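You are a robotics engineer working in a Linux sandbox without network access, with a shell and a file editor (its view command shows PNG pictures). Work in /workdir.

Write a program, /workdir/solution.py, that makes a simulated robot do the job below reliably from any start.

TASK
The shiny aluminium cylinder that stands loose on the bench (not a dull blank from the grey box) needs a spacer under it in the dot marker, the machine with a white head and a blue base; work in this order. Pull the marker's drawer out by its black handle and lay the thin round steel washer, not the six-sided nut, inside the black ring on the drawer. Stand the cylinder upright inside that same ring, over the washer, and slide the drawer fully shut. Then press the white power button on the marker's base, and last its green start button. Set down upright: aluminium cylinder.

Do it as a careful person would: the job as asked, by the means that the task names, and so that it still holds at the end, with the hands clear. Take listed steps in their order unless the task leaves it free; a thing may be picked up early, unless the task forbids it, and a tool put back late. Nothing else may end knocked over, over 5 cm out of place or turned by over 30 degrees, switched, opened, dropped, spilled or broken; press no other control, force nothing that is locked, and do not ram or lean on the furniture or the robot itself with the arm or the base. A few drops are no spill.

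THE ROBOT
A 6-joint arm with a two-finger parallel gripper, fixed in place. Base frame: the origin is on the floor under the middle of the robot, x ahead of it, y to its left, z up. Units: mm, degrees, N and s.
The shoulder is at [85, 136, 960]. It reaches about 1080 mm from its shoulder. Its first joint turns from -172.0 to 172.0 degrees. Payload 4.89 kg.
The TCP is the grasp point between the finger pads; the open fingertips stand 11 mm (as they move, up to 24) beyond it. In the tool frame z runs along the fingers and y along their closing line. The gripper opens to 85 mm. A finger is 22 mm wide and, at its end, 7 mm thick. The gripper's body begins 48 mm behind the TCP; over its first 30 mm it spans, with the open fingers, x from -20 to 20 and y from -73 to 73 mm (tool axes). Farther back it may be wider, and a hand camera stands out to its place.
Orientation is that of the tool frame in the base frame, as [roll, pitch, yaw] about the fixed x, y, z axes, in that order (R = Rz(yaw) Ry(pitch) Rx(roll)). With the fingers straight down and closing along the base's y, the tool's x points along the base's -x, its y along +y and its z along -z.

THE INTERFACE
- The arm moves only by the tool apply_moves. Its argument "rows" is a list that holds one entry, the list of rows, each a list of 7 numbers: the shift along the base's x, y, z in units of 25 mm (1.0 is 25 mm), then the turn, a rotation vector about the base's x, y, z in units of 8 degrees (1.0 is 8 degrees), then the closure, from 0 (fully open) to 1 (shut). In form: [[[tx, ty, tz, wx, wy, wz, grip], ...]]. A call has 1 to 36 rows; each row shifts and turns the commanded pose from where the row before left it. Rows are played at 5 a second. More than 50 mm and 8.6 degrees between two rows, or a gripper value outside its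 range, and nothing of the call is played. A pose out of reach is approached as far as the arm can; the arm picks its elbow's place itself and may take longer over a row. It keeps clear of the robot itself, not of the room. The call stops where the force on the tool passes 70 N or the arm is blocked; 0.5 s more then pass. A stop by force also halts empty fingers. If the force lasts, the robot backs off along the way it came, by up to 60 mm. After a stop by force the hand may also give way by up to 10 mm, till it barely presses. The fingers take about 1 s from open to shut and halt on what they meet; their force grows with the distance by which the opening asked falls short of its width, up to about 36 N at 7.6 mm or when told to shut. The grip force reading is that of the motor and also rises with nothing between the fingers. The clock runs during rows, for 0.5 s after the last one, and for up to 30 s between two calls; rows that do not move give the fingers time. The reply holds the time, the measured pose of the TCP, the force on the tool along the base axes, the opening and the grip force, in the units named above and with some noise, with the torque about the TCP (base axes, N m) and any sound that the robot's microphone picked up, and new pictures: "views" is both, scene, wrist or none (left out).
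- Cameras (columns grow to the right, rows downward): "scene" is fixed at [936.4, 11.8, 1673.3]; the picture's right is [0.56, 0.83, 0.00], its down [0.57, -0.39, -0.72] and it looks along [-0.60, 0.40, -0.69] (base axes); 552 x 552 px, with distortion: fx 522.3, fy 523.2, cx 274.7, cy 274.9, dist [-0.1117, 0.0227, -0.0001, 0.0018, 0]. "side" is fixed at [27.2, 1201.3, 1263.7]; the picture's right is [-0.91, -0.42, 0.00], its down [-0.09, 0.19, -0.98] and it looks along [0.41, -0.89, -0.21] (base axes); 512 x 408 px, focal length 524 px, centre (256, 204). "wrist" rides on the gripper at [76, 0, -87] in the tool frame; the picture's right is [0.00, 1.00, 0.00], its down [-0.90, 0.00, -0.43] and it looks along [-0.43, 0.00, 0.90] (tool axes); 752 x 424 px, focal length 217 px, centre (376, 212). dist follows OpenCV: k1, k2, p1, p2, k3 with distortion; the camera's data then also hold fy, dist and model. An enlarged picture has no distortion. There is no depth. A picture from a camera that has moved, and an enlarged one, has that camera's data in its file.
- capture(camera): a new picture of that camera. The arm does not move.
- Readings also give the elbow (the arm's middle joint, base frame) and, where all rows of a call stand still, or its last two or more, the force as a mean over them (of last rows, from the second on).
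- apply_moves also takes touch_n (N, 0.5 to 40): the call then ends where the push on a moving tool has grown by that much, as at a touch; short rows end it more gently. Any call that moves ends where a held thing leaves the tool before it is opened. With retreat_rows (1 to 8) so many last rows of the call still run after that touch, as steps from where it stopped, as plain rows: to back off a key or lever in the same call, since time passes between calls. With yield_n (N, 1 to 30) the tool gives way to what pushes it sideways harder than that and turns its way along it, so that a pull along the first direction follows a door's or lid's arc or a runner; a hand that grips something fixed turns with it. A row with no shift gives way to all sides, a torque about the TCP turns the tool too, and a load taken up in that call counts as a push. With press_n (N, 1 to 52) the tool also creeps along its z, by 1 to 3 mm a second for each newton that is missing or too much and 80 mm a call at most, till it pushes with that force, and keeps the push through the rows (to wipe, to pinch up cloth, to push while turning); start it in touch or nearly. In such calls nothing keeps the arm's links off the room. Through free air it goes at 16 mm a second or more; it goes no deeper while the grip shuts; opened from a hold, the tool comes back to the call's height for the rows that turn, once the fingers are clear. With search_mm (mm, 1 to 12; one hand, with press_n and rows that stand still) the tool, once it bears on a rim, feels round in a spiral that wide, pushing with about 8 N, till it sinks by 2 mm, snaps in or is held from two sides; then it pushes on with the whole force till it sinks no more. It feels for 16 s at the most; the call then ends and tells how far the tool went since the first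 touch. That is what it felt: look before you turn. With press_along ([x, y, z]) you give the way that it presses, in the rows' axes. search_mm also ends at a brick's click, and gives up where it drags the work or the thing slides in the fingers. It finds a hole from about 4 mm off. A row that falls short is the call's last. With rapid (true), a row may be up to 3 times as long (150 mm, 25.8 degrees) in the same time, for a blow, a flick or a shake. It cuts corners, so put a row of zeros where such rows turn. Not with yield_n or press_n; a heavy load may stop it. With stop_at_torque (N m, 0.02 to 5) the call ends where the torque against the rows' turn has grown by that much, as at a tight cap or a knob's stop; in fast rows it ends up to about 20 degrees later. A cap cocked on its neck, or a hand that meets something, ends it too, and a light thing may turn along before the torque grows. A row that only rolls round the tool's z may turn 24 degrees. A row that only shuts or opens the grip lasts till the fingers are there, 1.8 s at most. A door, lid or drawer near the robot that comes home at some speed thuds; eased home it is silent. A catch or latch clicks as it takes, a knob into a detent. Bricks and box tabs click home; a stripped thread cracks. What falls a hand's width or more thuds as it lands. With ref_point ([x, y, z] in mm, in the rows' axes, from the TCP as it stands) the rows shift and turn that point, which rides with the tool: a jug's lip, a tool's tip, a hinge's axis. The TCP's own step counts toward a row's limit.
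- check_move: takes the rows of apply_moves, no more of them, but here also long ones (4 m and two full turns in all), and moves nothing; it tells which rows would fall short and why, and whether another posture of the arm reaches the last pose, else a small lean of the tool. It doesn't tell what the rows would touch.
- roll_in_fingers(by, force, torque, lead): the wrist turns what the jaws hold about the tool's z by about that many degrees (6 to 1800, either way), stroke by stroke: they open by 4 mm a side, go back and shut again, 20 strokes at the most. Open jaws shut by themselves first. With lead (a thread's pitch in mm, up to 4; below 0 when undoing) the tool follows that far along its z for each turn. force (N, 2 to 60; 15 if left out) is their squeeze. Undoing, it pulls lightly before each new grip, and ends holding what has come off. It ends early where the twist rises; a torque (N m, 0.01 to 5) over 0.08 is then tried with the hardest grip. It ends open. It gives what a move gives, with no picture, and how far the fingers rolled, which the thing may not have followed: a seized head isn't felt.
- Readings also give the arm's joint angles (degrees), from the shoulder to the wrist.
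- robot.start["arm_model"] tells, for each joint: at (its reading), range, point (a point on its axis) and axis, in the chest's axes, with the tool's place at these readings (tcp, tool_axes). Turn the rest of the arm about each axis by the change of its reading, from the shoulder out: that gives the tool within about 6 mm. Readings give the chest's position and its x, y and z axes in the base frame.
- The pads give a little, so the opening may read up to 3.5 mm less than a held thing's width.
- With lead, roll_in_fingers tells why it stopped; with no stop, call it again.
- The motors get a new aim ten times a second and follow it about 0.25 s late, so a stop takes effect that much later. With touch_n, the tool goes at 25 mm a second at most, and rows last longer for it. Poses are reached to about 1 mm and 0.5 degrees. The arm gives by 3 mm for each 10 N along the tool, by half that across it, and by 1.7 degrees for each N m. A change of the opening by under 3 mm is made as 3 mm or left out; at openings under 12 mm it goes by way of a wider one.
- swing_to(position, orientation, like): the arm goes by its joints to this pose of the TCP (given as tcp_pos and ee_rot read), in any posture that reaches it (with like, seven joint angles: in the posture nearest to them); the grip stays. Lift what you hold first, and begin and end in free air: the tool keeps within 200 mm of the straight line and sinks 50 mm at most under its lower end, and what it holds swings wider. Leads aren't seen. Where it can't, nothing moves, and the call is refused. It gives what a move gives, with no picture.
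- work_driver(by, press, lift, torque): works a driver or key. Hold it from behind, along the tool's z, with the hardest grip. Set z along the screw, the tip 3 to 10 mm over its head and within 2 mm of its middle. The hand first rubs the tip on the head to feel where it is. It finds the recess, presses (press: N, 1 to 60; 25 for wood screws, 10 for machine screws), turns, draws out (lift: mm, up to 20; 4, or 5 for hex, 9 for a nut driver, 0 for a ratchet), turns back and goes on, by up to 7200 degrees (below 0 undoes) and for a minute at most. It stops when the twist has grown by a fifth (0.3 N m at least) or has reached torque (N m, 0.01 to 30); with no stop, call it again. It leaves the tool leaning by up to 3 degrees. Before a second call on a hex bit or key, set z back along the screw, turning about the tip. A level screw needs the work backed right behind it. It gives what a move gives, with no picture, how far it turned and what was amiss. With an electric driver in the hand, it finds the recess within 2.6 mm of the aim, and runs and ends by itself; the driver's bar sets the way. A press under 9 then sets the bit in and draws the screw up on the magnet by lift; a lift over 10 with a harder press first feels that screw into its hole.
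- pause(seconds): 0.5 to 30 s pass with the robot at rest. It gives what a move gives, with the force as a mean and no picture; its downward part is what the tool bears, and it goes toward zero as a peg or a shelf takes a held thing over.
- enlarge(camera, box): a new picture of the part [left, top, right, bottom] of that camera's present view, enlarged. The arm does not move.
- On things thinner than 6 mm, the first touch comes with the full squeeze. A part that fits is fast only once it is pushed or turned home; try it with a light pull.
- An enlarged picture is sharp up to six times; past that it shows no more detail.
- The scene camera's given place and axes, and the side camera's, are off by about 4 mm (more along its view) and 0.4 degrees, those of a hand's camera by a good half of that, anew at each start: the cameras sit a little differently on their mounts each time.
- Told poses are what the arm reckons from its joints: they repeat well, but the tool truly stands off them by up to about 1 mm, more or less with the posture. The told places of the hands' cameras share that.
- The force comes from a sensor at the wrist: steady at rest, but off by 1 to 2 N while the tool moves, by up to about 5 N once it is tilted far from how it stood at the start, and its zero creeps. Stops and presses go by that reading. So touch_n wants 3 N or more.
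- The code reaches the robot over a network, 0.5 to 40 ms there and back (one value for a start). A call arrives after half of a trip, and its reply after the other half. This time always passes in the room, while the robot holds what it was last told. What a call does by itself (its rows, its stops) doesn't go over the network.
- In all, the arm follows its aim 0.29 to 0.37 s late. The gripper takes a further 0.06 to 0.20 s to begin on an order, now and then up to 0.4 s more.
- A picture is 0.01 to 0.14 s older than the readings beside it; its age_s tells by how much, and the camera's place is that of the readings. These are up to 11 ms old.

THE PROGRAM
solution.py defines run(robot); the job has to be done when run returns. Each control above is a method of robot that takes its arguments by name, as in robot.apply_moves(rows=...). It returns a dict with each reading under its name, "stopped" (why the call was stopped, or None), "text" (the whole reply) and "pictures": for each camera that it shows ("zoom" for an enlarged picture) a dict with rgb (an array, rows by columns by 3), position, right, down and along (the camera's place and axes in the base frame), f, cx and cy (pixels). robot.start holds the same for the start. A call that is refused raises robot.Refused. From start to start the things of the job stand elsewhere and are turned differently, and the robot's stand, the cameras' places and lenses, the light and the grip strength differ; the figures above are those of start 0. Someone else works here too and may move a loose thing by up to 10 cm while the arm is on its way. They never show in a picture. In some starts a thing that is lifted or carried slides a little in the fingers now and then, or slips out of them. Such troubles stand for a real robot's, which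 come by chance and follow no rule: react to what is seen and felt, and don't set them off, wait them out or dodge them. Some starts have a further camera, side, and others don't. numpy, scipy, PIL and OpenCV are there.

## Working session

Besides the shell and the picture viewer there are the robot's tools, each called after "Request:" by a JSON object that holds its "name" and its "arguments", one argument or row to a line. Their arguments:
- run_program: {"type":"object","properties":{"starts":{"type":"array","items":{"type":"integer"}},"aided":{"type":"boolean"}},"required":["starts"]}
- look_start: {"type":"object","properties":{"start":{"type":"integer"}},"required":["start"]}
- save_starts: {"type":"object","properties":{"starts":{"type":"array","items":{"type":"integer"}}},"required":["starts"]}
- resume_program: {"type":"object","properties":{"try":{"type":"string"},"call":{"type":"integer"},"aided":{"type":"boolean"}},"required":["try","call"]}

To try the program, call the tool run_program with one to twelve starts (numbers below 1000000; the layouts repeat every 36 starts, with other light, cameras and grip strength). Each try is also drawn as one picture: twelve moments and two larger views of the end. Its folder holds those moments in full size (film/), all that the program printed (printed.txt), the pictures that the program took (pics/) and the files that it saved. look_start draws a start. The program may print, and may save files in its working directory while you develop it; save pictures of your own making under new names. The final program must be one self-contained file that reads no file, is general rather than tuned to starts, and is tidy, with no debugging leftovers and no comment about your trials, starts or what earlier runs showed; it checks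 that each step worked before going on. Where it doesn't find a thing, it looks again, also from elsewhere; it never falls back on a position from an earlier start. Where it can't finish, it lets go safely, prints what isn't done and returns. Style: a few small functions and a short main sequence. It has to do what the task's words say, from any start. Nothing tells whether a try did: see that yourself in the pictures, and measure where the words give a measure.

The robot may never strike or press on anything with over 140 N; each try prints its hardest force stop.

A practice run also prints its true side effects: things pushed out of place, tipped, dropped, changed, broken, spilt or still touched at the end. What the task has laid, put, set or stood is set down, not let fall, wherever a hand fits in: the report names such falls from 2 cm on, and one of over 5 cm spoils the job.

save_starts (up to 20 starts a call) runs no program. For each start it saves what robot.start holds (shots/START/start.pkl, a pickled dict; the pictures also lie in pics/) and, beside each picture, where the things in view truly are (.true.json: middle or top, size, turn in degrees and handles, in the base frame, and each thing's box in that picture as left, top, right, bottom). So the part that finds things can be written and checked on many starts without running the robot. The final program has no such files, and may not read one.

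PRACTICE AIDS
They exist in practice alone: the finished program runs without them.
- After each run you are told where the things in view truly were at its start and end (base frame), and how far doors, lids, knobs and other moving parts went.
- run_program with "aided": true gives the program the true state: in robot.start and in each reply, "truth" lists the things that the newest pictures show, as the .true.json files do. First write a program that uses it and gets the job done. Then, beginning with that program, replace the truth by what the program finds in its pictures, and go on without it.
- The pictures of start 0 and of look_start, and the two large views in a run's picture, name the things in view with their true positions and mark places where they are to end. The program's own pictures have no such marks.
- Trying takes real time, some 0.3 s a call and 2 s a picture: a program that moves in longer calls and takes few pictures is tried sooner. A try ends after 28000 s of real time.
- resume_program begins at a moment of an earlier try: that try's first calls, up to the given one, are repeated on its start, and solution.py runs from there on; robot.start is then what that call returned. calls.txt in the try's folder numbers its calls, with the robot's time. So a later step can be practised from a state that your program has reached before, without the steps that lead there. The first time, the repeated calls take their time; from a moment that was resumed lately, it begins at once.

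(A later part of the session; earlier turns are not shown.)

```bash
cd /workdir && cat main.py
```

```text
"""Load the dot marker with the washer and the aluminium cylinder, then switch it on and start it.

All places are in the marker's frame, which is measured at the beginning: the origin lies on the
drawer in the middle of the ring (drawer shut), x points into the machine, y to its left and z up.
"""
from collections import namedtuple
from itertools import product

import cv2
import numpy as np
from scipy.optimize import least_squares
from scipy.signal import fftconvolve
from scipy.spatial.transform import Rotation

Thing = namedtuple("Thing", "name width height rims opening squeeze grip_depth set_down_force side")
WASHER = Thing("washer", width=24.0, height=2.5, rims=(12.0, 6.5), opening=36.0, squeeze=19.0,
               grip_depth=-21.0, set_down_force=4, side=-1)
CYLINDER = Thing("cylinder", width=65.0, height=68.0, rims=(32.3,), opening=85.0, squeeze=0.0,
                 grip_depth=19.0, set_down_force=9, side=1)
FACE_RADIUS = 30.5  # of the cylinder's top, inside its chamfer

# The marker's dimensions (mm). A block is x from, x to, half width and top.
Button = namedtuple("Button", "name top radius")
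POWER = Button("power button", np.array([-125.0, 110.0, -5.0]), 12.0)
START = Button("start button", np.array([-125.0, -110.0, -5.0]), 14.0)
LAMP = np.array([-85.0, 110.0, -19.0])
HANDLE = np.array([-200.0, 0.0, -4.0])
BENCH, TRAVEL, RING_RADIUS, RING_TOP = -44.0, 160.0, 44.5, 14.0
NEST = np.array([-TRAVEL, 0.0, 0.0])
BASE = (-170, 270, 145, -19)
OPEN_DRAWER = (-325, -85, 55, 0)
OBSTACLES = [(-170, 270, 145, -14), (-160, 75, 68, 0), (-365, -85, 55, 0), (-62, 270, 70, 260)]

UP = np.array([0.0, 0.0, 1.0])
AISLE_X, CRUISE_Z = -230.0, 110.0
LOOKOUTS = [(-230, 170, 170), (-150, 260, 200), (-230, 0, 250), (-330, 120, 150), (-230, -170, 170)]


class Unfinished(Exception):
    """The job can't go on."""


def turn(degrees):
    return Rotation.from_euler("z", degrees, degrees=True)


def attitude(heading, lean):
    """Fingers down, the camera looking along heading, the wrist leaning back over the camera."""
    return turn(heading) * Rotation.from_euler("y", 180 - lean, degrees=True)


def tip_reach(opening):
    """How far the fingertips stand beyond the TCP."""
    return np.interp(opening, [0, 24, 36, 43, 59, 85], [23.8, 23.5, 22.6, 21.7, 18.8, 10.6])


def with_z(point, z):
    return np.array([point[0], point[1], z], float)


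class Hand:
    """The gripper and its camera, worked in a frame that can be moved onto the marker."""

    def __init__(self, robot):
        self.robot, self.state = robot, robot.start
        self.origin, self.frame, self.mount_error = np.zeros(3), turn(0), np.zeros(6)
        self.heading, self.lean, self.opening = self.state["ee_rot"][2] % 360 - 180, 0.0, 85.0

    def rebase(self, origin, yaw):
        self.origin, self.frame = self.origin + self.frame.apply(origin), self.frame * turn(yaw)
        self.heading -= yaw

    def local(self, point):
        return self.frame.inv().apply(np.asarray(point, float) - self.origin)

    @property
    def pos(self):
        return self.local(self.state["tcp_pos"])

    def rows_to(self, target, heading, lean, step):
        shift = self.frame.apply(target - self.pos)
        swing = abs(heading - self.heading) + abs(lean - self.lean)
        count = int(min(35, max(np.linalg.norm(shift) / step, swing / 7.5) + 1))
        rows, before = [], Rotation.from_euler("xyz", self.state["ee_rot"], degrees=True)
        for angles in np.linspace([self.heading, self.lean], [heading, lean], count + 1)[1:]:
            after = self.frame * attitude(*angles)
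            rows.append([*shift / count / 25, *(after * before.inv()).as_rotvec(degrees=True) / 8])
            before = after
        return rows

    def play(self, rows, **options):
        rows = [[float(value) for value in [*row, 1 - self.opening / 85]] for row in rows]
        self.state = self.robot.apply_moves(rows=[rows], **options)
        return not self.state["stopped"]

    def move(self, target, heading=None, lean=None, step=40, **options):
        """Go straight to target, step mm a row; False if the move was stopped."""
        heading, lean = self.heading if heading is None else heading, self.lean if lean is None else lean
        rows = self.rows_to(np.asarray(target, float), heading, lean, step)
        self.heading, self.lean = heading, lean
        return self.play(rows + [[0] * 6], **options)

    def go(self, target, heading=None, lean=None):
        """A move through free air, which has to get there."""
        if not self.move(target, heading, lean):
            raise Unfinished("the arm was stopped: " + self.state["stopped"])

    def travel(self, target, heading=0, lean=0):
        """Go over the things on the bench, and round the marker's head by the aisle in front of it."""
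        height = max(CRUISE_Z, target[2])
        if self.pos[2] < CRUISE_Z - 30:
            self.go(with_z(self.pos, CRUISE_Z - 30))
        if np.linalg.norm((target - self.pos)[:2]) > 60:
            for x, y, _ in (self.pos, target):
                if x > AISLE_X + 85:
                    self.go([AISLE_X, y, height], heading, lean)
        if target[2] < CRUISE_Z - 30:
            self.go(with_z(target, CRUISE_Z - 30), heading, lean)
        self.go(target, heading, lean)

    def reaches(self, target, heading, lean):
        rows = [[*map(float, row), 0.0] for row in self.rows_to(target, heading, lean, 40)]
        return "would fall short" not in self.robot.check_move(rows=[rows])["text"]

    def feel_down(self, z, force=4):
        """Sink to about z and gently on until something is touched; the TCP's height there."""
        if self.pos[2] < z + 8 or self.move(with_z(self.pos, z + 6), step=5, touch_n=force + 3):
            self.move(with_z(self.pos, z - 6), step=1.5, touch_n=force)
        return self.pos[2]

    def set_opening(self, opening):
        self.opening = opening
        self.play([[0] * 6] * 3)

    def holds(self, width):
        return self.opening < width and abs(self.state["opening"] - width) < 3.6

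    def adopt(self, picture):
        """A picture without distortion, with its camera's corrected place in the hand's frame."""
        if picture.get("dist") is not None:
            lens, ideal = (np.array([[picture["f"], 0, picture["cx"]], [0, fy, picture["cy"]], [0, 0, 1]])
                           for fy in (picture["fy"], picture["f"]))
            picture = dict(picture, rgb=cv2.undistort(picture["rgb"], lens, np.array(picture["dist"]), None, ideal))
        axes = {name: self.frame.inv().apply(picture[name]) for name in ("right", "down", "along")}
        return remounted(dict(picture, position=self.local(picture["position"]), **axes), self.mount_error)

    def look(self):
        return self.adopt(self.robot.capture(camera="wrist")["pictures"]["wrist"])

    def zoom(self, picture, point, radius):
        """An enlarged view of a point that the latest picture shows."""
        middle = project(picture, point)
        half = picture["f"] * radius / ((point - picture["position"]) @ picture["along"]) * np.array([1.7, 1])
        box = np.clip([middle - half, middle + half], 0, picture["rgb"].shape[1::-1])
        return self.adopt(self.robot.enlarge(camera="wrist", box=box.astype(int).ravel().tolist())["pictures"]["zoom"])


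# ---------------------------------------------------------------- pictures

def remounted(picture, error):
    """The picture with its camera shifted (mm) and turned (degrees) along its own axes."""
    axes = np.column_stack([picture["right"], picture["down"], picture["along"]])
    right, down, along = (axes @ Rotation.from_rotvec(error[3:], degrees=True).as_matrix()).T
    return dict(picture, position=picture["position"] + axes @ error[:3], right=right, down=down, along=along)


def project(picture, points):
    rays = np.asarray(points, float) - picture["position"]
    scale = picture["f"] / np.maximum(rays @ picture["along"], 1e-3)
    return np.stack([picture["cx"] + scale * (rays @ picture["right"]),
                     picture["cy"] + scale * (rays @ picture["down"])], -1)


def at_height(picture, pixel, z):
    ray = (picture["f"] * picture["along"] + (pixel[0] - picture["cx"]) * picture["right"]
           + (pixel[1] - picture["cy"]) * picture["down"])
    return picture["position"] + ray * (z - picture["position"][2]) / ray[2]


def plan_view(picture, centre, half, grain):
    """The level square round centre as seen from straight above, and the place of each of its pixels."""
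    steps = np.arange(-round(half / grain), round(half / grain) + 1) * grain
    points = centre + np.stack([*np.meshgrid(steps, steps), np.zeros((len(steps), len(steps)))], -1)
    pixels = (project(picture, points) - 0.5).astype(np.float32)
    view = cv2.remap(picture["rgb"], pixels, None, cv2.INTER_CUBIC, borderMode=cv2.BORDER_REPLICATE)
    return view.astype(np.float32), points


def find_circles(picture, centre, half, radii, grain, faint=1.0):
    """(score, middle) of level concentric circles within half of centre, best first.

    The score, at most 1, tells how well the picture's edges run along the circles, whichever side is brighter.
    """
    reach = int(max(radii) / grain) + 3
    view, points = plan_view(picture, centre, half + (reach + 1) * grain, grain)
    lab = cv2.GaussianBlur(cv2.cvtColor(view / 255, cv2.COLOR_RGB2Lab), (0, 0), 1.2) * [1, 2, 2]
    slope = np.gradient(lab, axis=1) + 1j * np.gradient(lab, axis=0)
    edges = (slope ** 2).sum(-1) / ((np.abs(slope) ** 2).sum(-1) + faint ** 2)
    steps = np.arange(-reach, reach + 1)
    offsets = steps[None] + 1j * steps[:, None]
    rims = [np.exp(-0.5 * (np.abs(offsets) - radius / grain) ** 2) for radius in radii]
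    pattern = np.mean([rim / rim.sum() for rim in rims], 0) * np.exp(-2j * np.angle(offsets))
    score = fftconvolve(edges, pattern, "valid").real.astype(np.float32)
    peaks = (score == cv2.dilate(score, np.ones((9, 9)))) & (score > 0.2)
    found = []
    for row, col in np.argwhere(peaks[1:-1, 1:-1]) + 1:
        shift = [(c - a) / (4 * b - 2 * a - 2 * c + 1e-9)
                 for a, b, c in (score[row, col - 1:col + 2], score[row - 1:row + 2, col])]
        found.append((score[row, col], points[row + reach, col + reach] + grain * np.array([*shift, 0])))
    return sorted(found, key=lambda item: -item[0])


def best_circle(picture, centre, half, radii, least, grain=0.5, faint=1.0):
    found = find_circles(picture, centre, half, radii, grain, faint)
    return found[0][1] if found and found[0][0] > least else None


def is_wood(view):
    red, _, blue = cv2.split(cv2.GaussianBlur(view, (0, 0), 1))
    return red - blue > 0.1 * (red + blue)


def spots_on(mask, ground):
    """Middle and area of the compact patches of mask that are surrounded by ground."""
    count, labels, stats, middles = cv2.connectedComponentsWithStats(mask.astype(np.uint8))
    for label in range(1, count):
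        left, top, width, height, area = stats[label]
        if max(20, 0.5 * width * height) < area < 4000:
            window = np.s_[max(top - 6, 0):top + height + 6, max(left - 6, 0):left + width + 6]
            gap = cv2.distanceTransform((labels[window] != label).astype(np.uint8), cv2.DIST_L2, 3)
            if ground[window][(gap > 2) & (gap < 5)].mean() > 0.4:
                yield middles[label] + 0.5, area


def marker_from_spots(picture, spots):
    """(misfit of their sizes, origin, yaw) if the two spots were the power and the start button."""
    eye = picture["position"][2]
    apart = np.linalg.norm(np.subtract(*(at_height(picture, pixel, eye - 1) for pixel, _ in spots)))
    z = eye - np.linalg.norm(POWER.top - START.top) / max(apart, 1e-6)
    tops, misfit = [], 0.0
    for (pixel, area), button in zip(spots, (POWER, START)):
        top, right, below = (at_height(picture, pixel + step, z) for step in ([0, 0], [1, 0], [0, 1]))
        misfit += abs(np.log(area * np.linalg.norm(np.cross(right - top, below - top)) / (3.8 * button.radius ** 2)))
        tops.append(top)
    left = tops[0] - tops[1]
    yaw = np.degrees(np.arctan2(-left[0], left[1]))
    return misfit, tops[0] - turn(yaw).apply(POWER.top), yaw


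def marker_in(pictures):
    """Origin and yaw of the marker, from a white and a green button on a blue base; None if there are none."""
    fits = []
    for picture in pictures:
        red, green, blue = cv2.split(cv2.GaussianBlur(picture["rgb"].astype(np.float32), (0, 0), 0.7))
        base = (blue > 1.12 * red) & (blue > green) & (blue > 25)
        for start in spots_on((green > 1.5 * red) & (green > 1.25 * blue), base):
            x, y = start[0].astype(int)
            near = np.s_[max(y - 45, 0):y + 45, max(x - 45, 0):x + 45]
            bright = green > 1.7 * np.median(green[near][base[near]])
            fits += [marker_from_spots(picture, (power, start)) for power in spots_on(bright, base)]
    best = min(fits, key=lambda fit: fit[0], default=None)
    return best[1:] if best and best[0] < 0.7 else None


def drawer_travel(picture, expected):
    """How far the drawer is out, from the dark bar of its handle; None if the bar isn't seen near there."""
    view, points = plan_view(picture, HANDLE - [expected, 0, 0], 45, 0.5)
    across = np.median(view[50:-50].mean(-1), 0)
    bar = np.convolve(across, np.ones(17) / 17, "same")
    contrast = np.minimum(across[:-32], across[32:]) / (bar[16:-16] + 5)
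    best = contrast.argmax() + 16
    dark = np.flatnonzero(across[best - 14:best + 15] < 1.5 * bar[best] + 8) + best - 14
    return HANDLE[0] - points[0, dark, 0].mean() if contrast.max() > 1.6 else None


def lamp_is_lit(picture):
    view, points = plan_view(picture, LAMP, 14, 1)
    distance = np.linalg.norm(points - LAMP, axis=-1)
    return np.median(view[distance < 4, 1]) > 1.6 * np.median(view[distance > 10, 1])


# ---------------------------------------------------------------- finding the marker

def find_marker(hand):
    """Move the hand's frame onto the marker, turning the camera round until it is seen."""
    found, ahead = marker_in(map(hand.adopt, hand.robot.start["pictures"].values())), hand.heading
    for swing in (40, 70, 20, 110, -40, -80):
        if found is None:
            hand.go(hand.pos, ahead + swing)
            found = marker_in([hand.look()])
    if found is None:
        raise Unfinished("the marker was not found")
    hand.rebase(*found)
    for x in (AISLE_X, AISLE_X + 30, AISLE_X - 40):
        hand.go([x, 0, 250], 0)
        found = marker_in([hand.look()])
        if found is not None:
            return hand.rebase(*found)
    raise Unfinished("the marker is not where it seemed to be")


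def calibrate(hand):
    """Fit the marker's place and the camera's mounting to a touch on the drawer and views of the buttons."""
    sightings = []
    for place, heading, buttons in (([AISLE_X, 0, 250], 0, (POWER, START)), ([-180, -100, 125], -90, (START,)),
                                    ([-180, 100, 125], 90, (POWER,)), ([-150, 0, 125], 0, (POWER, START))):
        hand.go(place, heading)
        picture = hand.look()
        for button in buttons:
            top = best_circle(picture, button.top, 16, [button.radius], 0.55, faint=3)
            if top is None:
                raise Unfinished(f"the {button.name} was not found")
            sightings.append((picture, project(picture, top), button.top))
    hand.opening = 30
    hand.go([-150, 0, 55])
    hand.move([-150, 0, 5], step=2, touch_n=4)
    level = hand.pos[2] - tip_reach(30)

    def misses(p):
        seen = [at_height(remounted(picture, p[3:]), pixel, level + top[2]) - with_z(p, level) - turn(p[2]).apply(top)
                for picture, pixel, top in sightings]
        return np.concatenate([np.ravel(seen) / 0.4, p[3:6] / 2.5, p[6:] / 0.25])

    fit = least_squares(misses, np.zeros(9))
    if np.abs(fit.fun).max() > 5:
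        raise Unfinished("the views of the marker don't agree")
    hand.rebase(with_z(fit.x, level), fit.x[2])
    hand.mount_error = fit.x[3:]


# ---------------------------------------------------------------- finding and taking loose things

def level_under(point):
    """Height of the surface that a loose thing rests on at this place, with the drawer open."""
    for near, far, half, top in (OPEN_DRAWER, BASE):
        if near < point[0] < far and abs(point[1]) < half:
            return top
    return BENCH


def candidates(picture, thing):
    """Tops of what may be the thing, on the bench or on the marker, best first."""
    found = []
    for level, half in ((BENCH, 420), (BASE[3], 200), (OPEN_DRAWER[3], 200)):
        circles = find_circles(picture, np.array([-150, 0, level + thing.height]), half, thing.rims, 1.0)
        found += [(score, top) for score, top in circles if score > 0.6 and level_under(top) == level]
    return [top for _, top in sorted(found, key=lambda item: -item[0])]


def confirm(picture, thing, guess, half):
    """The thing's top in a close view; None if it isn't there, or sits in a box rather than on the wood."""
    top = best_circle(picture, guess, half, thing.rims, 0.68)
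    if top is not None and level_under(top) == BENCH:
        view, points = plan_view(picture, with_z(top, BENCH), thing.width / 2 + 15, 1)
        rays = (points - with_z(top, BENCH))[..., :2]
        before = (np.linalg.norm(rays, axis=-1) > thing.width / 2 + 3) & (rays @ (picture["position"] - top)[:2] > 0)
        if is_wood(view)[before].mean() < 0.3:
            return None
    return top


def sightings(hand, thing):
    """The thing's top and a close picture of it, each time it is seen from one of several lookouts."""
    for x, y, z in 2 * LOOKOUTS:
        hand.opening = 85
        hand.travel(np.array([x, y * thing.side, z]))
        for guess in candidates(hand.look(), thing)[:2]:
            for back in (40, 80, 120):
                viewpoint = with_z(guess, max(guess[2] + 75, 90)) - [back, 0, 0]
                if clearance(hand, viewpoint, 0, 0, 85) > 5 and hand.reaches(viewpoint, 0, 0):
                    hand.travel(viewpoint)
                    picture = hand.look()
                    top = confirm(picture, thing, guess, 25)
                    if top is not None:
                        yield top, picture
                    break


def clearance(hand, tcp, heading, lean, opening, clutter=()):
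    """Least gap between the marker or the clutter and balls that cover the hand and the wrist."""
    tool, tip = attitude(heading, lean), tip_reach(opening)
    balls = [(x, side * (opening / 2 + out), z, radius) for side in (-1, 1) for x in (-7, 7)
             for out, z, radius in ((3.5, tip - 4, 4), (6, tip - 20, 7), (14, -20, 14))]
    balls += [(0, -53, -62, 22), (0, 53, -62, 22), (80, 0, -90, 26), (-40, 0, -88, 26), (0, 0, -140, 45)]
    balls = np.array(balls, float)
    centres, radii = tcp + tool.apply(balls[:, :3]), balls[:, 3]
    wrist, outward = tcp + tool.apply([0, 0, -242]), with_z(tcp - hand.local([0, 0, 0]), 0)
    right = turn(-99).apply(outward / np.linalg.norm(outward))
    back = np.cross(tool.apply(UP), right)
    joints = wrist + 100 * back / np.linalg.norm(back) + np.outer([0, 70, 145], right)
    centres, radii = np.vstack([centres, joints]), np.r_[radii, 45, 45, 45]
    x, y, z = centres.T
    gaps = [np.linalg.norm(np.maximum([np.maximum(near - x, x - far), np.abs(y) - half, z - top], 0), axis=0) - radii
            for near, far, half, top in OBSTACLES]
    if len(clutter):
        low = z < BENCH + 35
        gaps.append(np.linalg.norm(centres[low, None, :2] - clutter[None, :, :2], axis=-1).min(1) - radii[low])
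    return np.concatenate(gaps).min()


def choose_grasp(hand, thing, top, picture):
    """The heading and lean that leave the most room round the hand and are in reach; None if none is."""
    tcp, clutter = top - thing.grip_depth * UP, ()
    leans, turns = ((0,), (0, 12, 25)) if thing is WASHER else ((0, 20), (0,))
    if thing is WASHER and level_under(top) == BENCH:
        view, points = plan_view(picture, top, 48, 1.5)
        clutter = points[~is_wood(view) & (np.linalg.norm(points - top, axis=-1) > thing.width / 2 + 4)]

    def merit(pose):
        heading, lean = pose
        room = min(clearance(hand, tcp, heading + more, lean, thing.opening, clutter) for more in turns)
        return min(room, 14) - abs(heading) / 60 - lean / 5

    poses = sorted(product(range(-90, 91, 15), leans), key=merit, reverse=True)
    return next((pose for pose in poses if hand.reaches(with_z(top, top[2] + 45), *pose)), None)


def pinch_washer(hand, top):
    """Take the washer with the fingertips on its support, turning the jaws until they bite its narrow rim fully."""
    floor = top[2] - WASHER.height + tip_reach(WASHER.opening)
    if abs(hand.feel_down(floor) - floor) > 1.8:
        return
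    hand.set_opening(WASHER.squeeze)
    for _ in range(5):
        if hand.holds(WASHER.width) and hand.state["opening"] > WASHER.width - 0.55:
            hand.set_opening(WASHER.width + 6)
            hand.move(hand.pos, hand.heading + 5)
            hand.set_opening(WASHER.squeeze)


def grasp(hand, thing, top, picture):
    """Grip the thing after a last look from just above it; False if it has moved or wasn't caught."""
    pose = choose_grasp(hand, thing, top, picture)
    if pose is None:
        return False
    hand.opening = thing.opening
    hand.go(with_z(hand.pos, max(top[2] + 60, 60)), *pose)
    hand.go(with_z(top, max(top[2] + 35, 50)))
    top = best_circle(hand.look(), top, 4, thing.rims, 0.55)
    if top is None:
        return False
    hand.go(with_z(top, hand.pos[2]))
    if thing is WASHER:
        pinch_washer(hand, top)
    elif hand.move(top - thing.grip_depth * UP, step=5, touch_n=7):
        hand.set_opening(thing.squeeze)
    if not hand.holds(thing.width):
        let_go(hand, thing.opening)
    return hand.holds(thing.width)


def let_go(hand, opening):
    hand.set_opening(opening)
    hand.go(with_z(hand.pos, max(hand.pos[2] + 20, min(hand.pos[2] + 60, CRUISE_Z))))


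def route_to_ring(start):
    """Waypoints from a grasp: low round the base, up beside the drawer, then across to the ring."""
    x, y, z = start
    level = level_under(start)
    places = [(x, y, z + 22), (min(x, -215), y, z + 22), (-215, np.clip(y, -102, 102), z + 22)]
    places = places if level == BENCH else [start]
    high = z - level + RING_TOP + 10
    places = np.array([start, *places, with_z(places[-1], high), with_z(NEST, high)])
    return places[1:][np.linalg.norm(np.diff(places, axis=0), axis=1) > 0.5]


def slip(hand, thing):
    """How the held thing has shifted along the pads. The washer's rim is too narrow to shift and stay held."""
    if thing is WASHER:
        return np.zeros(3)
    picture, taken = hand.look(), hand.pos + thing.grip_depth * UP
    fits = [fit for rise in range(-32, 14) for fit in find_circles(picture, taken + rise * UP, 10, [FACE_RADIUS], 0.6)]
    shift = max(fits, key=lambda fit: fit[0], default=(0, taken))[1] - taken
    ahead = turn(hand.heading).apply([1, 0, 0])
    return with_z(ahead * (shift @ ahead), shift[2])


def put_in_ring(hand, thing):
    """Fetch the thing and set it down in the ring, or, if it slides in the fingers, where it then is."""
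    if not any(grasp(hand, thing, *sighting) for sighting in sightings(hand, thing)):
        raise Unfinished(f"the {thing.name} could not be found and picked up")
    route = route_to_ring(hand.pos)
    for place in route[:-1]:
        if not (hand.move(place, step=30) and hand.holds(thing.width) and slip(hand, thing)[2] > -4):
            break
    else:
        if hand.move(route[-1], step=30) and hand.holds(thing.width):
            hand.move(with_z(NEST - slip(hand, thing), hand.pos[2]))
    if hand.holds(thing.width):
        hand.feel_down(level_under(hand.pos) + thing.height - thing.grip_depth + 1, thing.set_down_force)
    let_go(hand, thing.opening)


# ---------------------------------------------------------------- the steps of the job

def look_at_handle(hand, expected):
    hand.opening = 30
    for y in (0, -25, 25):
        hand.travel(HANDLE + [-expected, y, 75], 90)
        travel = drawer_travel(hand.look(), expected)
        if travel is not None:
            return travel
    raise Unfinished("the drawer's handle was not found")


def slide_drawer(hand, start, goal):
    """Take the handle and ease the drawer from about start to its stop at goal."""
    travel = look_at_handle(hand, start)
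    for _ in range(3):
        grasp, way = HANDLE + [-travel, 0, 12], np.array([np.sign(start - goal), 0, 0])
        hand.go(grasp + 35 * UP)
        if hand.move(grasp, step=5, touch_n=7):
            hand.set_opening(0)
        if hand.holds(10.5):
            stop = HANDLE + [-goal, 0, 12]
            hand.move(stop - 8 * way, step=5, touch_n=30)
            hand.move(stop + 5 * way, step=1.5, touch_n=10)
        reached = HANDLE[0] - hand.pos[0]
        let_go(hand, 30)
        travel = look_at_handle(hand, reached)
        if abs(travel - goal) < 2:
            return
    raise Unfinished("the drawer does not slide to its stop")


def washer_in_ring(hand):
    """The washer's top if it lies in the ring, from an enlarged view."""
    for back in (0, 30):
        hand.opening = 85
        hand.travel(NEST + [-back, 0, 95])
        picture = hand.zoom(hand.look(), NEST, 65)
        if best_circle(picture, NEST + RING_TOP * UP, 4, [RING_RADIUS], 0.5) is not None:
            return best_circle(picture, NEST + WASHER.height * UP, 25, WASHER.rims, 0.38, grain=0.3, faint=0.5)
    raise Unfinished("the ring is not where the open drawer should have it")


def centre_washer(hand, top):
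    """Draw the washer to the middle of the ring under the shut fingertips."""
    offset, hand.opening = with_z(top - NEST, 0), 0
    hand.go(NEST + 0.8 * offset + 50 * UP)
    hand.feel_down(WASHER.height + tip_reach(0))
    hand.move(hand.pos - offset, step=2, press_n=5)
    hand.go(hand.pos + 40 * UP)


def lay_washer(hand):
    for _ in range(16):
        top = washer_in_ring(hand)
        if top is None:
            put_in_ring(hand, WASHER)
        elif np.linalg.norm((top - NEST)[:2]) > 5:
            centre_washer(hand, top)
        else:
            return
    raise Unfinished("the washer does not lie in the middle of the ring")


def stand_cylinder(hand):
    seated = NEST + (WASHER.height + CYLINDER.height) * UP
    for _ in range(10):
        put_in_ring(hand, CYLINDER)
        hand.travel(NEST + 125 * UP)
        top = best_circle(hand.look(), seated, 15, CYLINDER.rims, 0.68)
        if top is not None and np.linalg.norm(top - seated) < 4.5:
            return
    raise Unfinished("the cylinder does not stand in the ring")


def press(hand, button):
    """Push the button to the end of its stroke with the shut fingers; True if it clicked."""
    hand.opening, contact = 0, button.top + tip_reach(0) * UP
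    hand.travel(contact + 25 * UP)
    hand.move(contact + 3 * UP, step=5, touch_n=7)
    rows = hand.rows_to(contact - 7 * UP, 0, 0, 1.2)
    hand.play(rows + [[0, 0, 0.4, 0, 0, 0]] * 3, touch_n=8, retreat_rows=3)
    return "click" in (hand.state.get("heard") or "")


def switch_on(hand):
    for _ in range(3):
        press(hand, POWER)
        hand.opening = 85
        hand.travel(POWER.top + [0, 0, 90])
        if lamp_is_lit(hand.look()):
            return
    raise Unfinished("the marker's lamp does not light")


def start_marking(hand):
    if not any(press(hand, START) for _ in range(3)):
        raise Unfinished("the start button does not click")


def withdraw(hand):
    """Open the fingers and lift the hand clear."""
    hand.set_opening(min(hand.state["opening"] + 20, 85))
    hand.move(with_z(hand.pos, max(hand.pos[2], CRUISE_Z + 40)))


STEPS = [
    ("find the marker", find_marker),
    ("measure its place", calibrate),
    ("pull the drawer out", lambda hand: slide_drawer(hand, 0, TRAVEL)),
    ("lay the washer in the ring", lay_washer),
    ("stand the cylinder on it", stand_cylinder),
    ("shut the drawer", lambda hand: slide_drawer(hand, TRAVEL, 0)),
    ("press the power button", switch_on),
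    ("press the start button", start_marking),
]


def run(robot):
    hand = Hand(robot)
    for index, (_, step) in enumerate(STEPS):
        try:
            step(hand)
        except (Unfinished, robot.Refused) as reason:
            print(f"Stopped because {reason}. Not done:", "; ".join(name for name, _ in STEPS[index:]))
            break
    else:
        print("Done.")
    withdraw(hand)
```

```bash
cd /workdir && cat dev/footer.py && cat dev/s.py && ls runs | tail -30
```

```text
# ---- development logger
import sys as _sys, time as _time, traceback as _tb, pickle as _pk
_LOG = open("log.txt", "w")
np.set_printoptions(precision=1, suppress=True, linewidth=250)
def _w(*a): print(*a, file=_LOG, flush=True)
Hand.note = lambda self, *a: _w("   NOTE", *a)
_H = []
_init = Hand.__init__
def _i(self, robot): _init(self, robot); _H.append(self)
Hand.__init__ = _i
class _Proxy:
    def __init__(s, r): s.r = r; s.start = r.start; s.Refused = r.Refused; s.n = 0; s.seen = {}
    def __getattr__(s, name):
        def call(**k):
            s.n += 1
            f = _sys._getframe(1); st = []
            while f and f.f_code.co_name != "run":
                st.append(f.f_code.co_name); f = f.f_back
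            who = ">".join(x for x in st[::-1] if x not in ("play", "move", "go", "_run", "<genexpr>", "<lambda>"))
            rep = getattr(s.r, name)(**k); h = _H[0]
            if name in ("apply_moves", "pause"):
                _w(s.n, who, "t%.0f" % rep["t"], h.local(rep["tcp_pos"]), "h%.0f l%.0f" % (h.heading, h.lean), "F", rep["force"], "op", rep["opening"], rep.get("heard", ""), (rep["stopped"] or "").replace("the force on the tool changed by as much as was asked; the commanded pose now lies on the row's line, as far along as the tool got", "touch")[:160])
            elif name == "check_move": _w(s.n, who, "check", rep["text"][:40])
            else:
                _w(s.n, who, name)
                _pk.dump(dict({x: y for x, y in h.adopt(list(rep["pictures"].values())[0]).items() if x != "rgb"}, who=who, tcp=h.pos, heading=h.heading, lean=h.lean,
                              truth={t["name"]: dict(t, local=h.local(t.get("centre", t.get("top")))) for t in rep.get("truth") or []}), open("%03d.pkl" % s.n, "wb"))
            for t in rep.get("truth") or []:
                if t["name"] in ("washer", "turned aluminium part", "marker drawer", "nut"):
                    key = (tuple(t["centre"]), t.get("tilt"))
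                    if s.seen.get(t["name"]) != key:
                        s.seen[t["name"]] = key; c = h.local(t["centre"])
                        _w("      TRUE", t["name"], c, "tilt", t.get("tilt"), t.get("now", ""), "rel", c - (h.local(rep["tcp_pos"]) if "tcp_pos" in rep else h.pos))
            return rep
        return call
_SC = [0]
_fc = find_circles
def find_circles(*a, **k):
    r = _fc(*a, **k); _SC[0] = r[0][0] if r else 0; return r
def _wrap(name):
    f = globals()[name]
    def g(*a, **k):
        r = f(*a, **k); _w("   =", name, r[0] if name in ("locate", "inspect_ring") else r[:3] if name == "candidates" else r, ("score %.2f" % _SC[0]) if name == "best_circle" else ""); return r
    g.__code__ = g.__code__.replace(co_name="go")
    globals()[name] = g
for _n in ("marker_in", "drawer_travel", "candidates", "confirm", "choose_grasp", "best_circle", "lamp_is_lit", "slip", "press"):
    if _n in globals(): _wrap(_n)
_run = run
_run.__code__ = _run.__code__.replace(co_name="_run")
def run(robot):
    t = _time.process_time()
    try: _run(_Proxy(robot))
    except Exception: _w(_tb.format_exc()); print("CRASH", _tb.format_exc()[-300:])
    _w("cpu", _time.process_time() - t, "mount", _H[0].mount_error)
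"""summary of runs: python dev/s.py runs/007*"""
import sys, re
for d in sys.argv[1:]:
    L = open(d + "/log.txt").read().splitlines()
    calls = [l for l in L if re.match(r"\d+ ", l)]
    print("==", d, len(calls), "calls", open(d + "/printed.txt").read().strip()[:200], L[-1][:60])
    last = {}; held = None; cur = ""
    for l in L:
        if re.match(r"\d+ ", l):
            cur = l
            if "stopped" in l and "touch" not in l or "thud" in l: print("   ", l[:200])
        m = re.match(r"\s+TRUE (washer|turned aluminium part|nut) \[(.*?)\] tilt (\S+) .*rel \[(.*?)\]", l)
        if m:
            n = m[1]; p = [float(v) for v in m[2].split()]; rel = [float(v) for v in m[4].split()]
            carrying = "put_in_ring" in cur and not re.search("grasp|sightings|let_go", cur)
            if n in last:
                dp = max(abs(a - b) for a, b in zip(p, last[n][0])); dr = max(abs(a - b) for a, b in zip(rel, last[n][1]))
                if carrying and last[n][2] and dr > 2.5 or not carrying and dp > 4.5 and not ("set_opening" in cur and abs(rel[0]) + abs(rel[1]) < 4) and "slide_drawer" not in cur and int(cur.split()[0]) > 13 or m[3] not in ("0", "1", "2", "None"):
                    print("   ", cur.split(" h")[0][:90], "|", n[:6], p, "tilt", m[3], "rel", rel)
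            last[n] = (p, rel, carrying)
    n = lambda k: sum(k in l for l in calls)
    print("    pinches", n("pinch_washer>set_opening"), "lookouts", n("sightings>look"), "releases", n("put_in_ring>let_go>set_op"), "drags", n("centre_washer>feel"), "slip", [l.split("slip")[1].strip() for l in L if "= slip" in l and "[0. 0. 0.]" not in l and abs(float(l.split("[")[1].split("]")[0].split()[2]) - 2) > 2.5], end="")
    print("    end:", {n[:6]: v[0] for n, v in last.items() if n != "nut"})
007_start2
007_start3
007_start4
007_start5
007_start7
007_start8
007_start9
008_start5
009_start5
010_start3
011_start3
012_start3
013_start1
013_start11
013_start12
013_start13
013_start15
013_start16
013_start17
013_start2
013_start3
013_start4
013_start5
013_start8
014_start1
014_start12
014_start13
014_start17
014_start18
014_start5
```

```bash
cd /workdir && python dev/s.py runs/014* | cut -c1-260; grep -n "" runs/014_start18/log.txt | sed -n '/^[0-9]*:7[5-9] /,/^[0-9]*:10[0-2] /p' | cut -c1-230
```

```text
== runs/014_start1 175 calls Done. cpu 2.905090791 mount [ 0.5  1.3 -2.1 -0.2  0.1 -0.1]
    62 lay_washer>put_in_ring t98 [-214.4 -102.    48.1] h25 l0 F [0.5, 0.1, -0.7] op 18.9  stopped in row 3: the held thing left the tool; the commanded pose is now the measured one
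    62 lay_washer>put_in_ring t98 [-214.4 -102.    48.1] | washer [-222.0, -83.6, -42.1] tilt 0 rel [-7.6, 18.4, -90.2]
    83 lay_washer>put_in_ring>grasp>pinch_washer>set_opening t125 [-222.6  -83.6  -17.9] h80 l0 F [0.8, -0.1, 0.6] op 20.1  stopped in row 3: the held thing left the tool; the commanded pose is now the me
    pinches 17 lookouts 9 releases 3 drags 0 slip []    end: {'washer': [0.3, -1.3, 1.9], 'turned': [1.0, 2.3, 37.9]}
== runs/014_start12 119 calls Done. cpu 2.202960989 mount [-0.7  0.   0.  -0.1  0.   0. ]
    pinches 3 lookouts 4 releases 2 drags 0 slip []    end: {'washer': [0.3, -0.5, 0.8], 'turned': [1.7, -0.5, 36.8]}
== runs/014_start13 136 calls Done. cpu 2.423475277 mount [-0.3  0.4 -0.7 -0.3 -0.1  0. ]
    42 lay_washer>put_in_ring>grasp>pinch_washer>feel_down t65 [-305.5 -250.3  -16. ] | washer [-217.2, -217.9, -43.4] tilt 0 rel [88.2, 32.4, -27.4]
    pinches 4 lookouts 7 releases 2 drags 0 slip []    end: {'washer': [-0.1, 0.5, 0.6], 'turned': [-0.8, 1.2, 36.6]}
== runs/014_start17 138 calls Done. cpu 2.742424219 mount [-1.4  1.4  2.  -0.3  0.  -0. ]
    72 stand_cylinder>put_in_ring>grasp t101 [-257.6  218.    84.1] | turned [-164.5, 228.1, -10.2] tilt 0 rel [93.1, 10.1, -94.3]
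    73 stand_cylinder>put_in_ring>grasp t103 [-216.6  217.4   59.1] | turned [-132.7, 234.5, -10.2] tilt 0 rel [83.9, 17.0, -69.3]
    pinches 7 lookouts 7 releases 2 drags 0 slip []    end: {'washer': [0.7, -1.1, 0.8], 'turned': [-0.7, -1.1, 36.8]}
== runs/014_start18 130 calls Done. cpu 2.348512239 mount [-0.1 -0.5 -2.1 -0.1  0.   0. ]
    94 stand_cylinder>put_in_ring>feel_down t126 [-161.3    0.2   60.3] | turned [-161.5, -1.1, 45.0] tilt 5 rel [-0.2, -1.3, -15.3]
    95 stand_cylinder>put_in_ring>feel_down t127 [-158.3    0.3   57.2] | turned [-158.7, -1.1, 42.0] tilt 11 rel [-0.4, -1.4, -15.2]
    pinches 9 lookouts 4 releases 2 drags 0 slip []    end: {'washer': [-0.3, -1.7, 1.0], 'turned': [-1.0, -2.4, 37.0]}
== runs/014_start5 127 calls Done. cpu 2.203738906 mount [-1.9  1.  -0.5  0.1  0.  -0.1]
    pinches 9 lookouts 4 releases 2 drags 0 slip []    end: {'washer': [-0.8, 0.2, 1.2], 'turned': [-0.1, 0.9, 37.2]}
119:75 stand_cylinder>put_in_ring>sightings>look capture
120:   = best_circle [-26.5 243.7  24. ] score 0.86
121:   = confirm [-26.5 243.7  24. ] 
122:76 stand_cylinder>put_in_ring>grasp>choose_grasp>reaches check every row is in reach
123:   = choose_grasp (0, 20) 
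124:77 stand_cylinder>put_in_ring>grasp t106 [-108.1  243.9   84.8] h0 l20 F [1.4, -1.1, 0.1] op 85.1  
125:78 stand_cylinder>put_in_ring>grasp t108 [-26.4 243.7  58.4] h0 l20 F [0.6, -1.2, -1.1] op 85.1  
126:79 stand_cylinder>put_in_ring>grasp>look capture
127:   = best_circle [-26.1 243.6  24. ] score 0.84
128:80 stand_cylinder>put_in_ring>grasp t109 [-26.2 243.4  58.6] h0 l20 F [0.6, -0.8, -1.5] op 85.1  
129:81 stand_cylinder>put_in_ring>grasp t112 [-25.6 243.2   4.8] h0 l20 F [0.2, -1.4, -0.8] op 85.1  
130:82 stand_cylinder>put_in_ring>grasp>set_opening t114 [-25.6 243.4   4.9] h0 l20 F [0.0, -1.2, -0.8] op 64.8  
131:83 stand_cylinder>put_in_ring t115 [-26.1 243.6  26.5] h0 l20 F [0.6, -1.6, -7.8] op 64.8  
132:      TRUE turned aluminium part [-26.3 241.7  12. ] tilt 1  rel [ -0.2  -1.9 -14.5]
133:84 stand_cylinder>put_in_ring>slip>look capture
134:   = slip [1.7 0.  1. ] 
135:85 stand_cylinder>put_in_ring t118 [-214.8  243.5   27.2] h0 l20 F [1.0, -1.3, -7.3] op 64.8  
136:      TRUE turned aluminium part [-214.4  242.3   12. ] tilt 0  rel [  0.3  -1.2 -15.2]
137:86 stand_cylinder>put_in_ring>slip>look capture
138:   = slip [1.6 0.  1. ] 
139:87 stand_cylinder>put_in_ring t120 [-215.   101.5   26.3] h0 l20 F [0.7, -0.8, -7.3] op 64.8  
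140:      TRUE turned aluminium part [-215.6  100.2   11. ] tilt 0  rel [ -0.6  -1.3 -15.3]
141:88 stand_cylinder>put_in_ring>slip>look capture
142:   = slip [1. 0. 1.] 
143:89 stand_cylinder>put_in_ring t121 [-214.9  101.6   72.6] h0 l20 F [0.4, -1.6, -7.8] op 64.8  
144:      TRUE turned aluminium part [-215.6  100.2   58. ] tilt 0  rel [ -0.7  -1.4 -14.6]
145:90 stand_cylinder>put_in_ring>slip>look capture
146:   = slip [-0.2 -0.   2. ] 
147:91 stand_cylinder>put_in_ring t123 [-160.1   -0.1   73.4] h0 l20 F [0.1, -1.0, -6.9] op 64.8  
148:      TRUE turned aluminium part [-160.8   -1.8   59. ] tilt 0  rel [ -0.7  -1.7 -14.4]
149:92 stand_cylinder>put_in_ring>slip>look capture
150:   = slip [2.1 0.  1. ] 
151:93 stand_cylinder>put_in_ring t124 [-161.7    0.4   73.6] h0 l20 F [0.7, -0.9, -7.3] op 64.8  
152:      TRUE turned aluminium part [-162.9   -1.1   59. ] tilt 0  rel [ -1.2  -1.5 -14.6]
153:94 stand_cylinder>put_in_ring>feel_down t126 [-161.3    0.2   60.3] h0 l20 F [4.4, 2.4, 1.4] op 64.8  
154:      TRUE turned aluminium part [-161.5   -1.1   45. ] tilt 5  rel [ -0.2  -1.3 -15.3]
155:95 stand_cylinder>put_in_ring>feel_down t127 [-158.3    0.3   57.2] h0 l20 F [2.9, 0.9, -6.6] op 64.8  stopped in row 6: touch
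156:      TRUE turned aluminium part [-158.7   -1.1   42. ] tilt 11  rel [ -0.4  -1.4 -15.2]
157:96 stand_cylinder>put_in_ring>let_go>set_opening t129 [-158.7    0.3   57.8] h0 l20 F [0.7, -2.2, -1.1] op 85.1  
158:      TRUE marker drawer [-208.2   -0.9   -5. ] tilt None 158.4 rel [-49.5  -1.2 -62.7]
159:      TRUE washer [-158.7   -1.1    1. ] tilt 0  rel [ -0.   -1.4 -56.7]
160:      TRUE turned aluminium part [-159.4   -1.8   37. ] tilt 0  rel [ -0.7  -2.1 -20.7]
161:97 stand_cylinder>put_in_ring>let_go t130 [-158.7    0.3  110.5] h0 l20 F [1.2, -1.2, -1.3] op 85.1  
162:98 stand_cylinder>travel t132 [-160.     0.1  124.2] h0 l0 F [-0.1, -0.1, -0.6] op 85.1  
163:99 stand_cylinder>look capture
164:   = best_circle [-160.4   -1.5   70.5] score 0.76
165:100 slide_drawer>look_at_handle>travel t135 [-359.4   -0.6   80.2] h90 l0 F [0.3, 0.0, 0.1] op 30.3  
```

```bash
cd /workdir && for s in 1 5 12 13 17 18; do echo == $s; grep -E "pinch_washer>set_opening" runs/014_start$s/log.txt | awk '{for(i=1;i<=NF;i++){ if($i=="op") op=$(i+1); if($i ~ /^h-?[0-9]+$/) h=$i}; printf "%s:%s:%s  ", $1,h,op} END {print ""}'; grep "= slip" runs/014_start$s/log.txt | grep -v "\[0. 0. 0.\]" | tr '\n' ' '; echo; done
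```

```text
== 1
44:h0:23.6  45:h0:29.6  47:h5:24.0  48:h5:29.6  50:h10:24.0  51:h10:29.9  53:h15:24.0  54:h15:29.6  56:h20:23.6  57:h20:29.6  59:h25:23.1  80:h75:24.0  81:h75:29.9  83:h80:20.1  102:h75:23.6  103:h75:29.9  105:h80:23.1  
   = slip [0.4 0.  2. ]     = slip [0.6 0.  2. ]     = slip [0.4 0.  2. ]     = slip [0.7 0.  2. ]  
== 5
44:h0:24.1  45:h0:29.9  47:h5:24.1  48:h5:29.9  50:h10:24.1  51:h10:29.9  53:h15:23.5  54:h15:29.6  56:h20:23.2  
   = slip [0.8 0.  1. ]     = slip [0.8 0.  1. ]     = slip [0.7 0.  1. ]     = slip [-0.2 -0.   2. ]  
== 12
46:h0:23.7  47:h0:29.4  49:h5:23.0  
   = slip [1.1 0.  1. ]     = slip [1.1 0.  1. ]     = slip [1.3 0.  1. ]     = slip [0.2 0.  2. ]  
== 13
44:h0:19.2  63:h0:23.7  64:h0:29.6  66:h5:23.3  
   = slip [1.1 0.  1. ]     = slip [1.3 0.  1. ]     = slip [0.3 0.  2. ]     = slip [0.4 0.  2. ]  
== 17
44:h0:24.1  45:h0:30.0  47:h5:24.1  48:h5:30.0  50:h10:23.7  51:h10:30.0  53:h15:23.3  
   = slip [0.9 0.  1. ]     = slip [1.2 0.  1. ]     = slip [1.4 0.  1. ]     = slip [0.4 0.  2. ]     = slip [1.3 0.  1. ]  
== 18
44:h0:24.1  45:h0:29.6  47:h5:24.1  48:h5:28.9  50:h10:24.1  51:h10:29.6  53:h15:23.7  54:h15:29.6  56:h20:23.3  
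   = slip [1.7 0.  1. ]     = slip [1.6 0.  1. ]     = slip [1. 0. 1.]     = slip [-0.2 -0.   2. ]     = slip [2.1 0.  1. ]  
```

```bash
cd /workdir && cat > dev/hover.py <<'EOF'
import sys,re,numpy as np
for d in sys.argv[1:]:
    try: L=open(d+"/log.txt").read().splitlines()
    except: continue
    dr=None;cur="";out=[]
    for l in L:
        if re.match(r"\d+ ",l): cur=l
        m=re.match(r"\s+TRUE marker drawer \[(.*?)\] tilt \S+ (\S+)",l)
        if m: dr=np.array([float(v) for v in m[1].split()]); tr=m[2]
        m=re.match(r"\s+TRUE turned aluminium part \[(.*?)\] tilt (\S+)",l)
        if m and dr is not None and "stand_cyl" in cur:
            p=np.array([float(v) for v in m[1].split()])
            if np.linalg.norm(p[:2]-[-160,0])<8 and p[2]>48 and not out: out.append((np.round(p[:2]-dr[:2]-[50,0],1),dr,tr,re.search(r" h-?\d+ l\d+",cur)[0]))
    print(d,out)
EOF
python dev/hover.py runs/00[67]* runs/013* runs/014*
```

```text
runs/006_start0 []
runs/007_start1 []
runs/007_start10 [(array([ 0.2, -0.5]), array([-2.098e+02, -2.000e-01, -4.500e+00]), '160.0', ' h0 l0')]
runs/007_start11 [(array([ 0.3, -0.6]), array([-210.2,    1.1,   -5.4]), '160.0', ' h0 l0')]
runs/007_start2 [(array([0.9, 0.1]), array([-209.4,    0.9,   -5.5]), '160.0', ' h0 l0')]
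runs/007_start3 [(array([ 0.9, -0.1]), array([-2.107e+02, -1.000e-01, -6.200e+00]), '160.0', ' h0 l0')]
runs/007_start4 [(array([ 0.2, -0.7]), array([-210.1,    0.6,   -6. ]), '160.0', ' h0 l0')]
runs/007_start5 [(array([0.2, 0.8]), array([-2.101e+02, -1.000e-01, -4.800e+00]), '160.0', ' h0 l0')]
runs/007_start7 [(array([0.9, 0. ]), array([-209.6,   -0.4,   -5.9]), '160.0', ' h0 l0')]
runs/007_start8 [(array([-0.5,  0.1]), array([-209.8,    0.5,   -5.2]), '160.0', ' h0 l0')]
runs/007_start9 [(array([1. , 0.2]), array([-210.4,    0.5,   -5.8]), '160.0', ' h0 l0')]
runs/014_start1 [(array([0.2, 0.9]), array([-209. ,   -0.8,   -4.1]), '160.0', ' h0 l0')]
runs/014_start12 [(array([0.2, 0.7]), array([-209. ,   -0.4,   -5.2]), '160.0', ' h0 l0')]
runs/014_start13 [(array([ 0.3, -0.5]), array([-2.094e+02, -1.000e-01, -5.400e+00]), '160.0', ' h0 l0')]
runs/014_start17 [(array([-0.5, -0.1]), array([-2.093e+02, -2.000e-01, -5.200e+00]), '160.0', ' h0 l0')]
runs/014_start18 [(array([-1.2, -0.9]), array([-209.6,   -0.9,   -5. ]), '160.0', ' h0 l20')]
runs/014_start5 [(array([0.2, 0.8]), array([-2.101e+02, -1.000e-01, -4.800e+00]), '160.0', ' h0 l0')]
```

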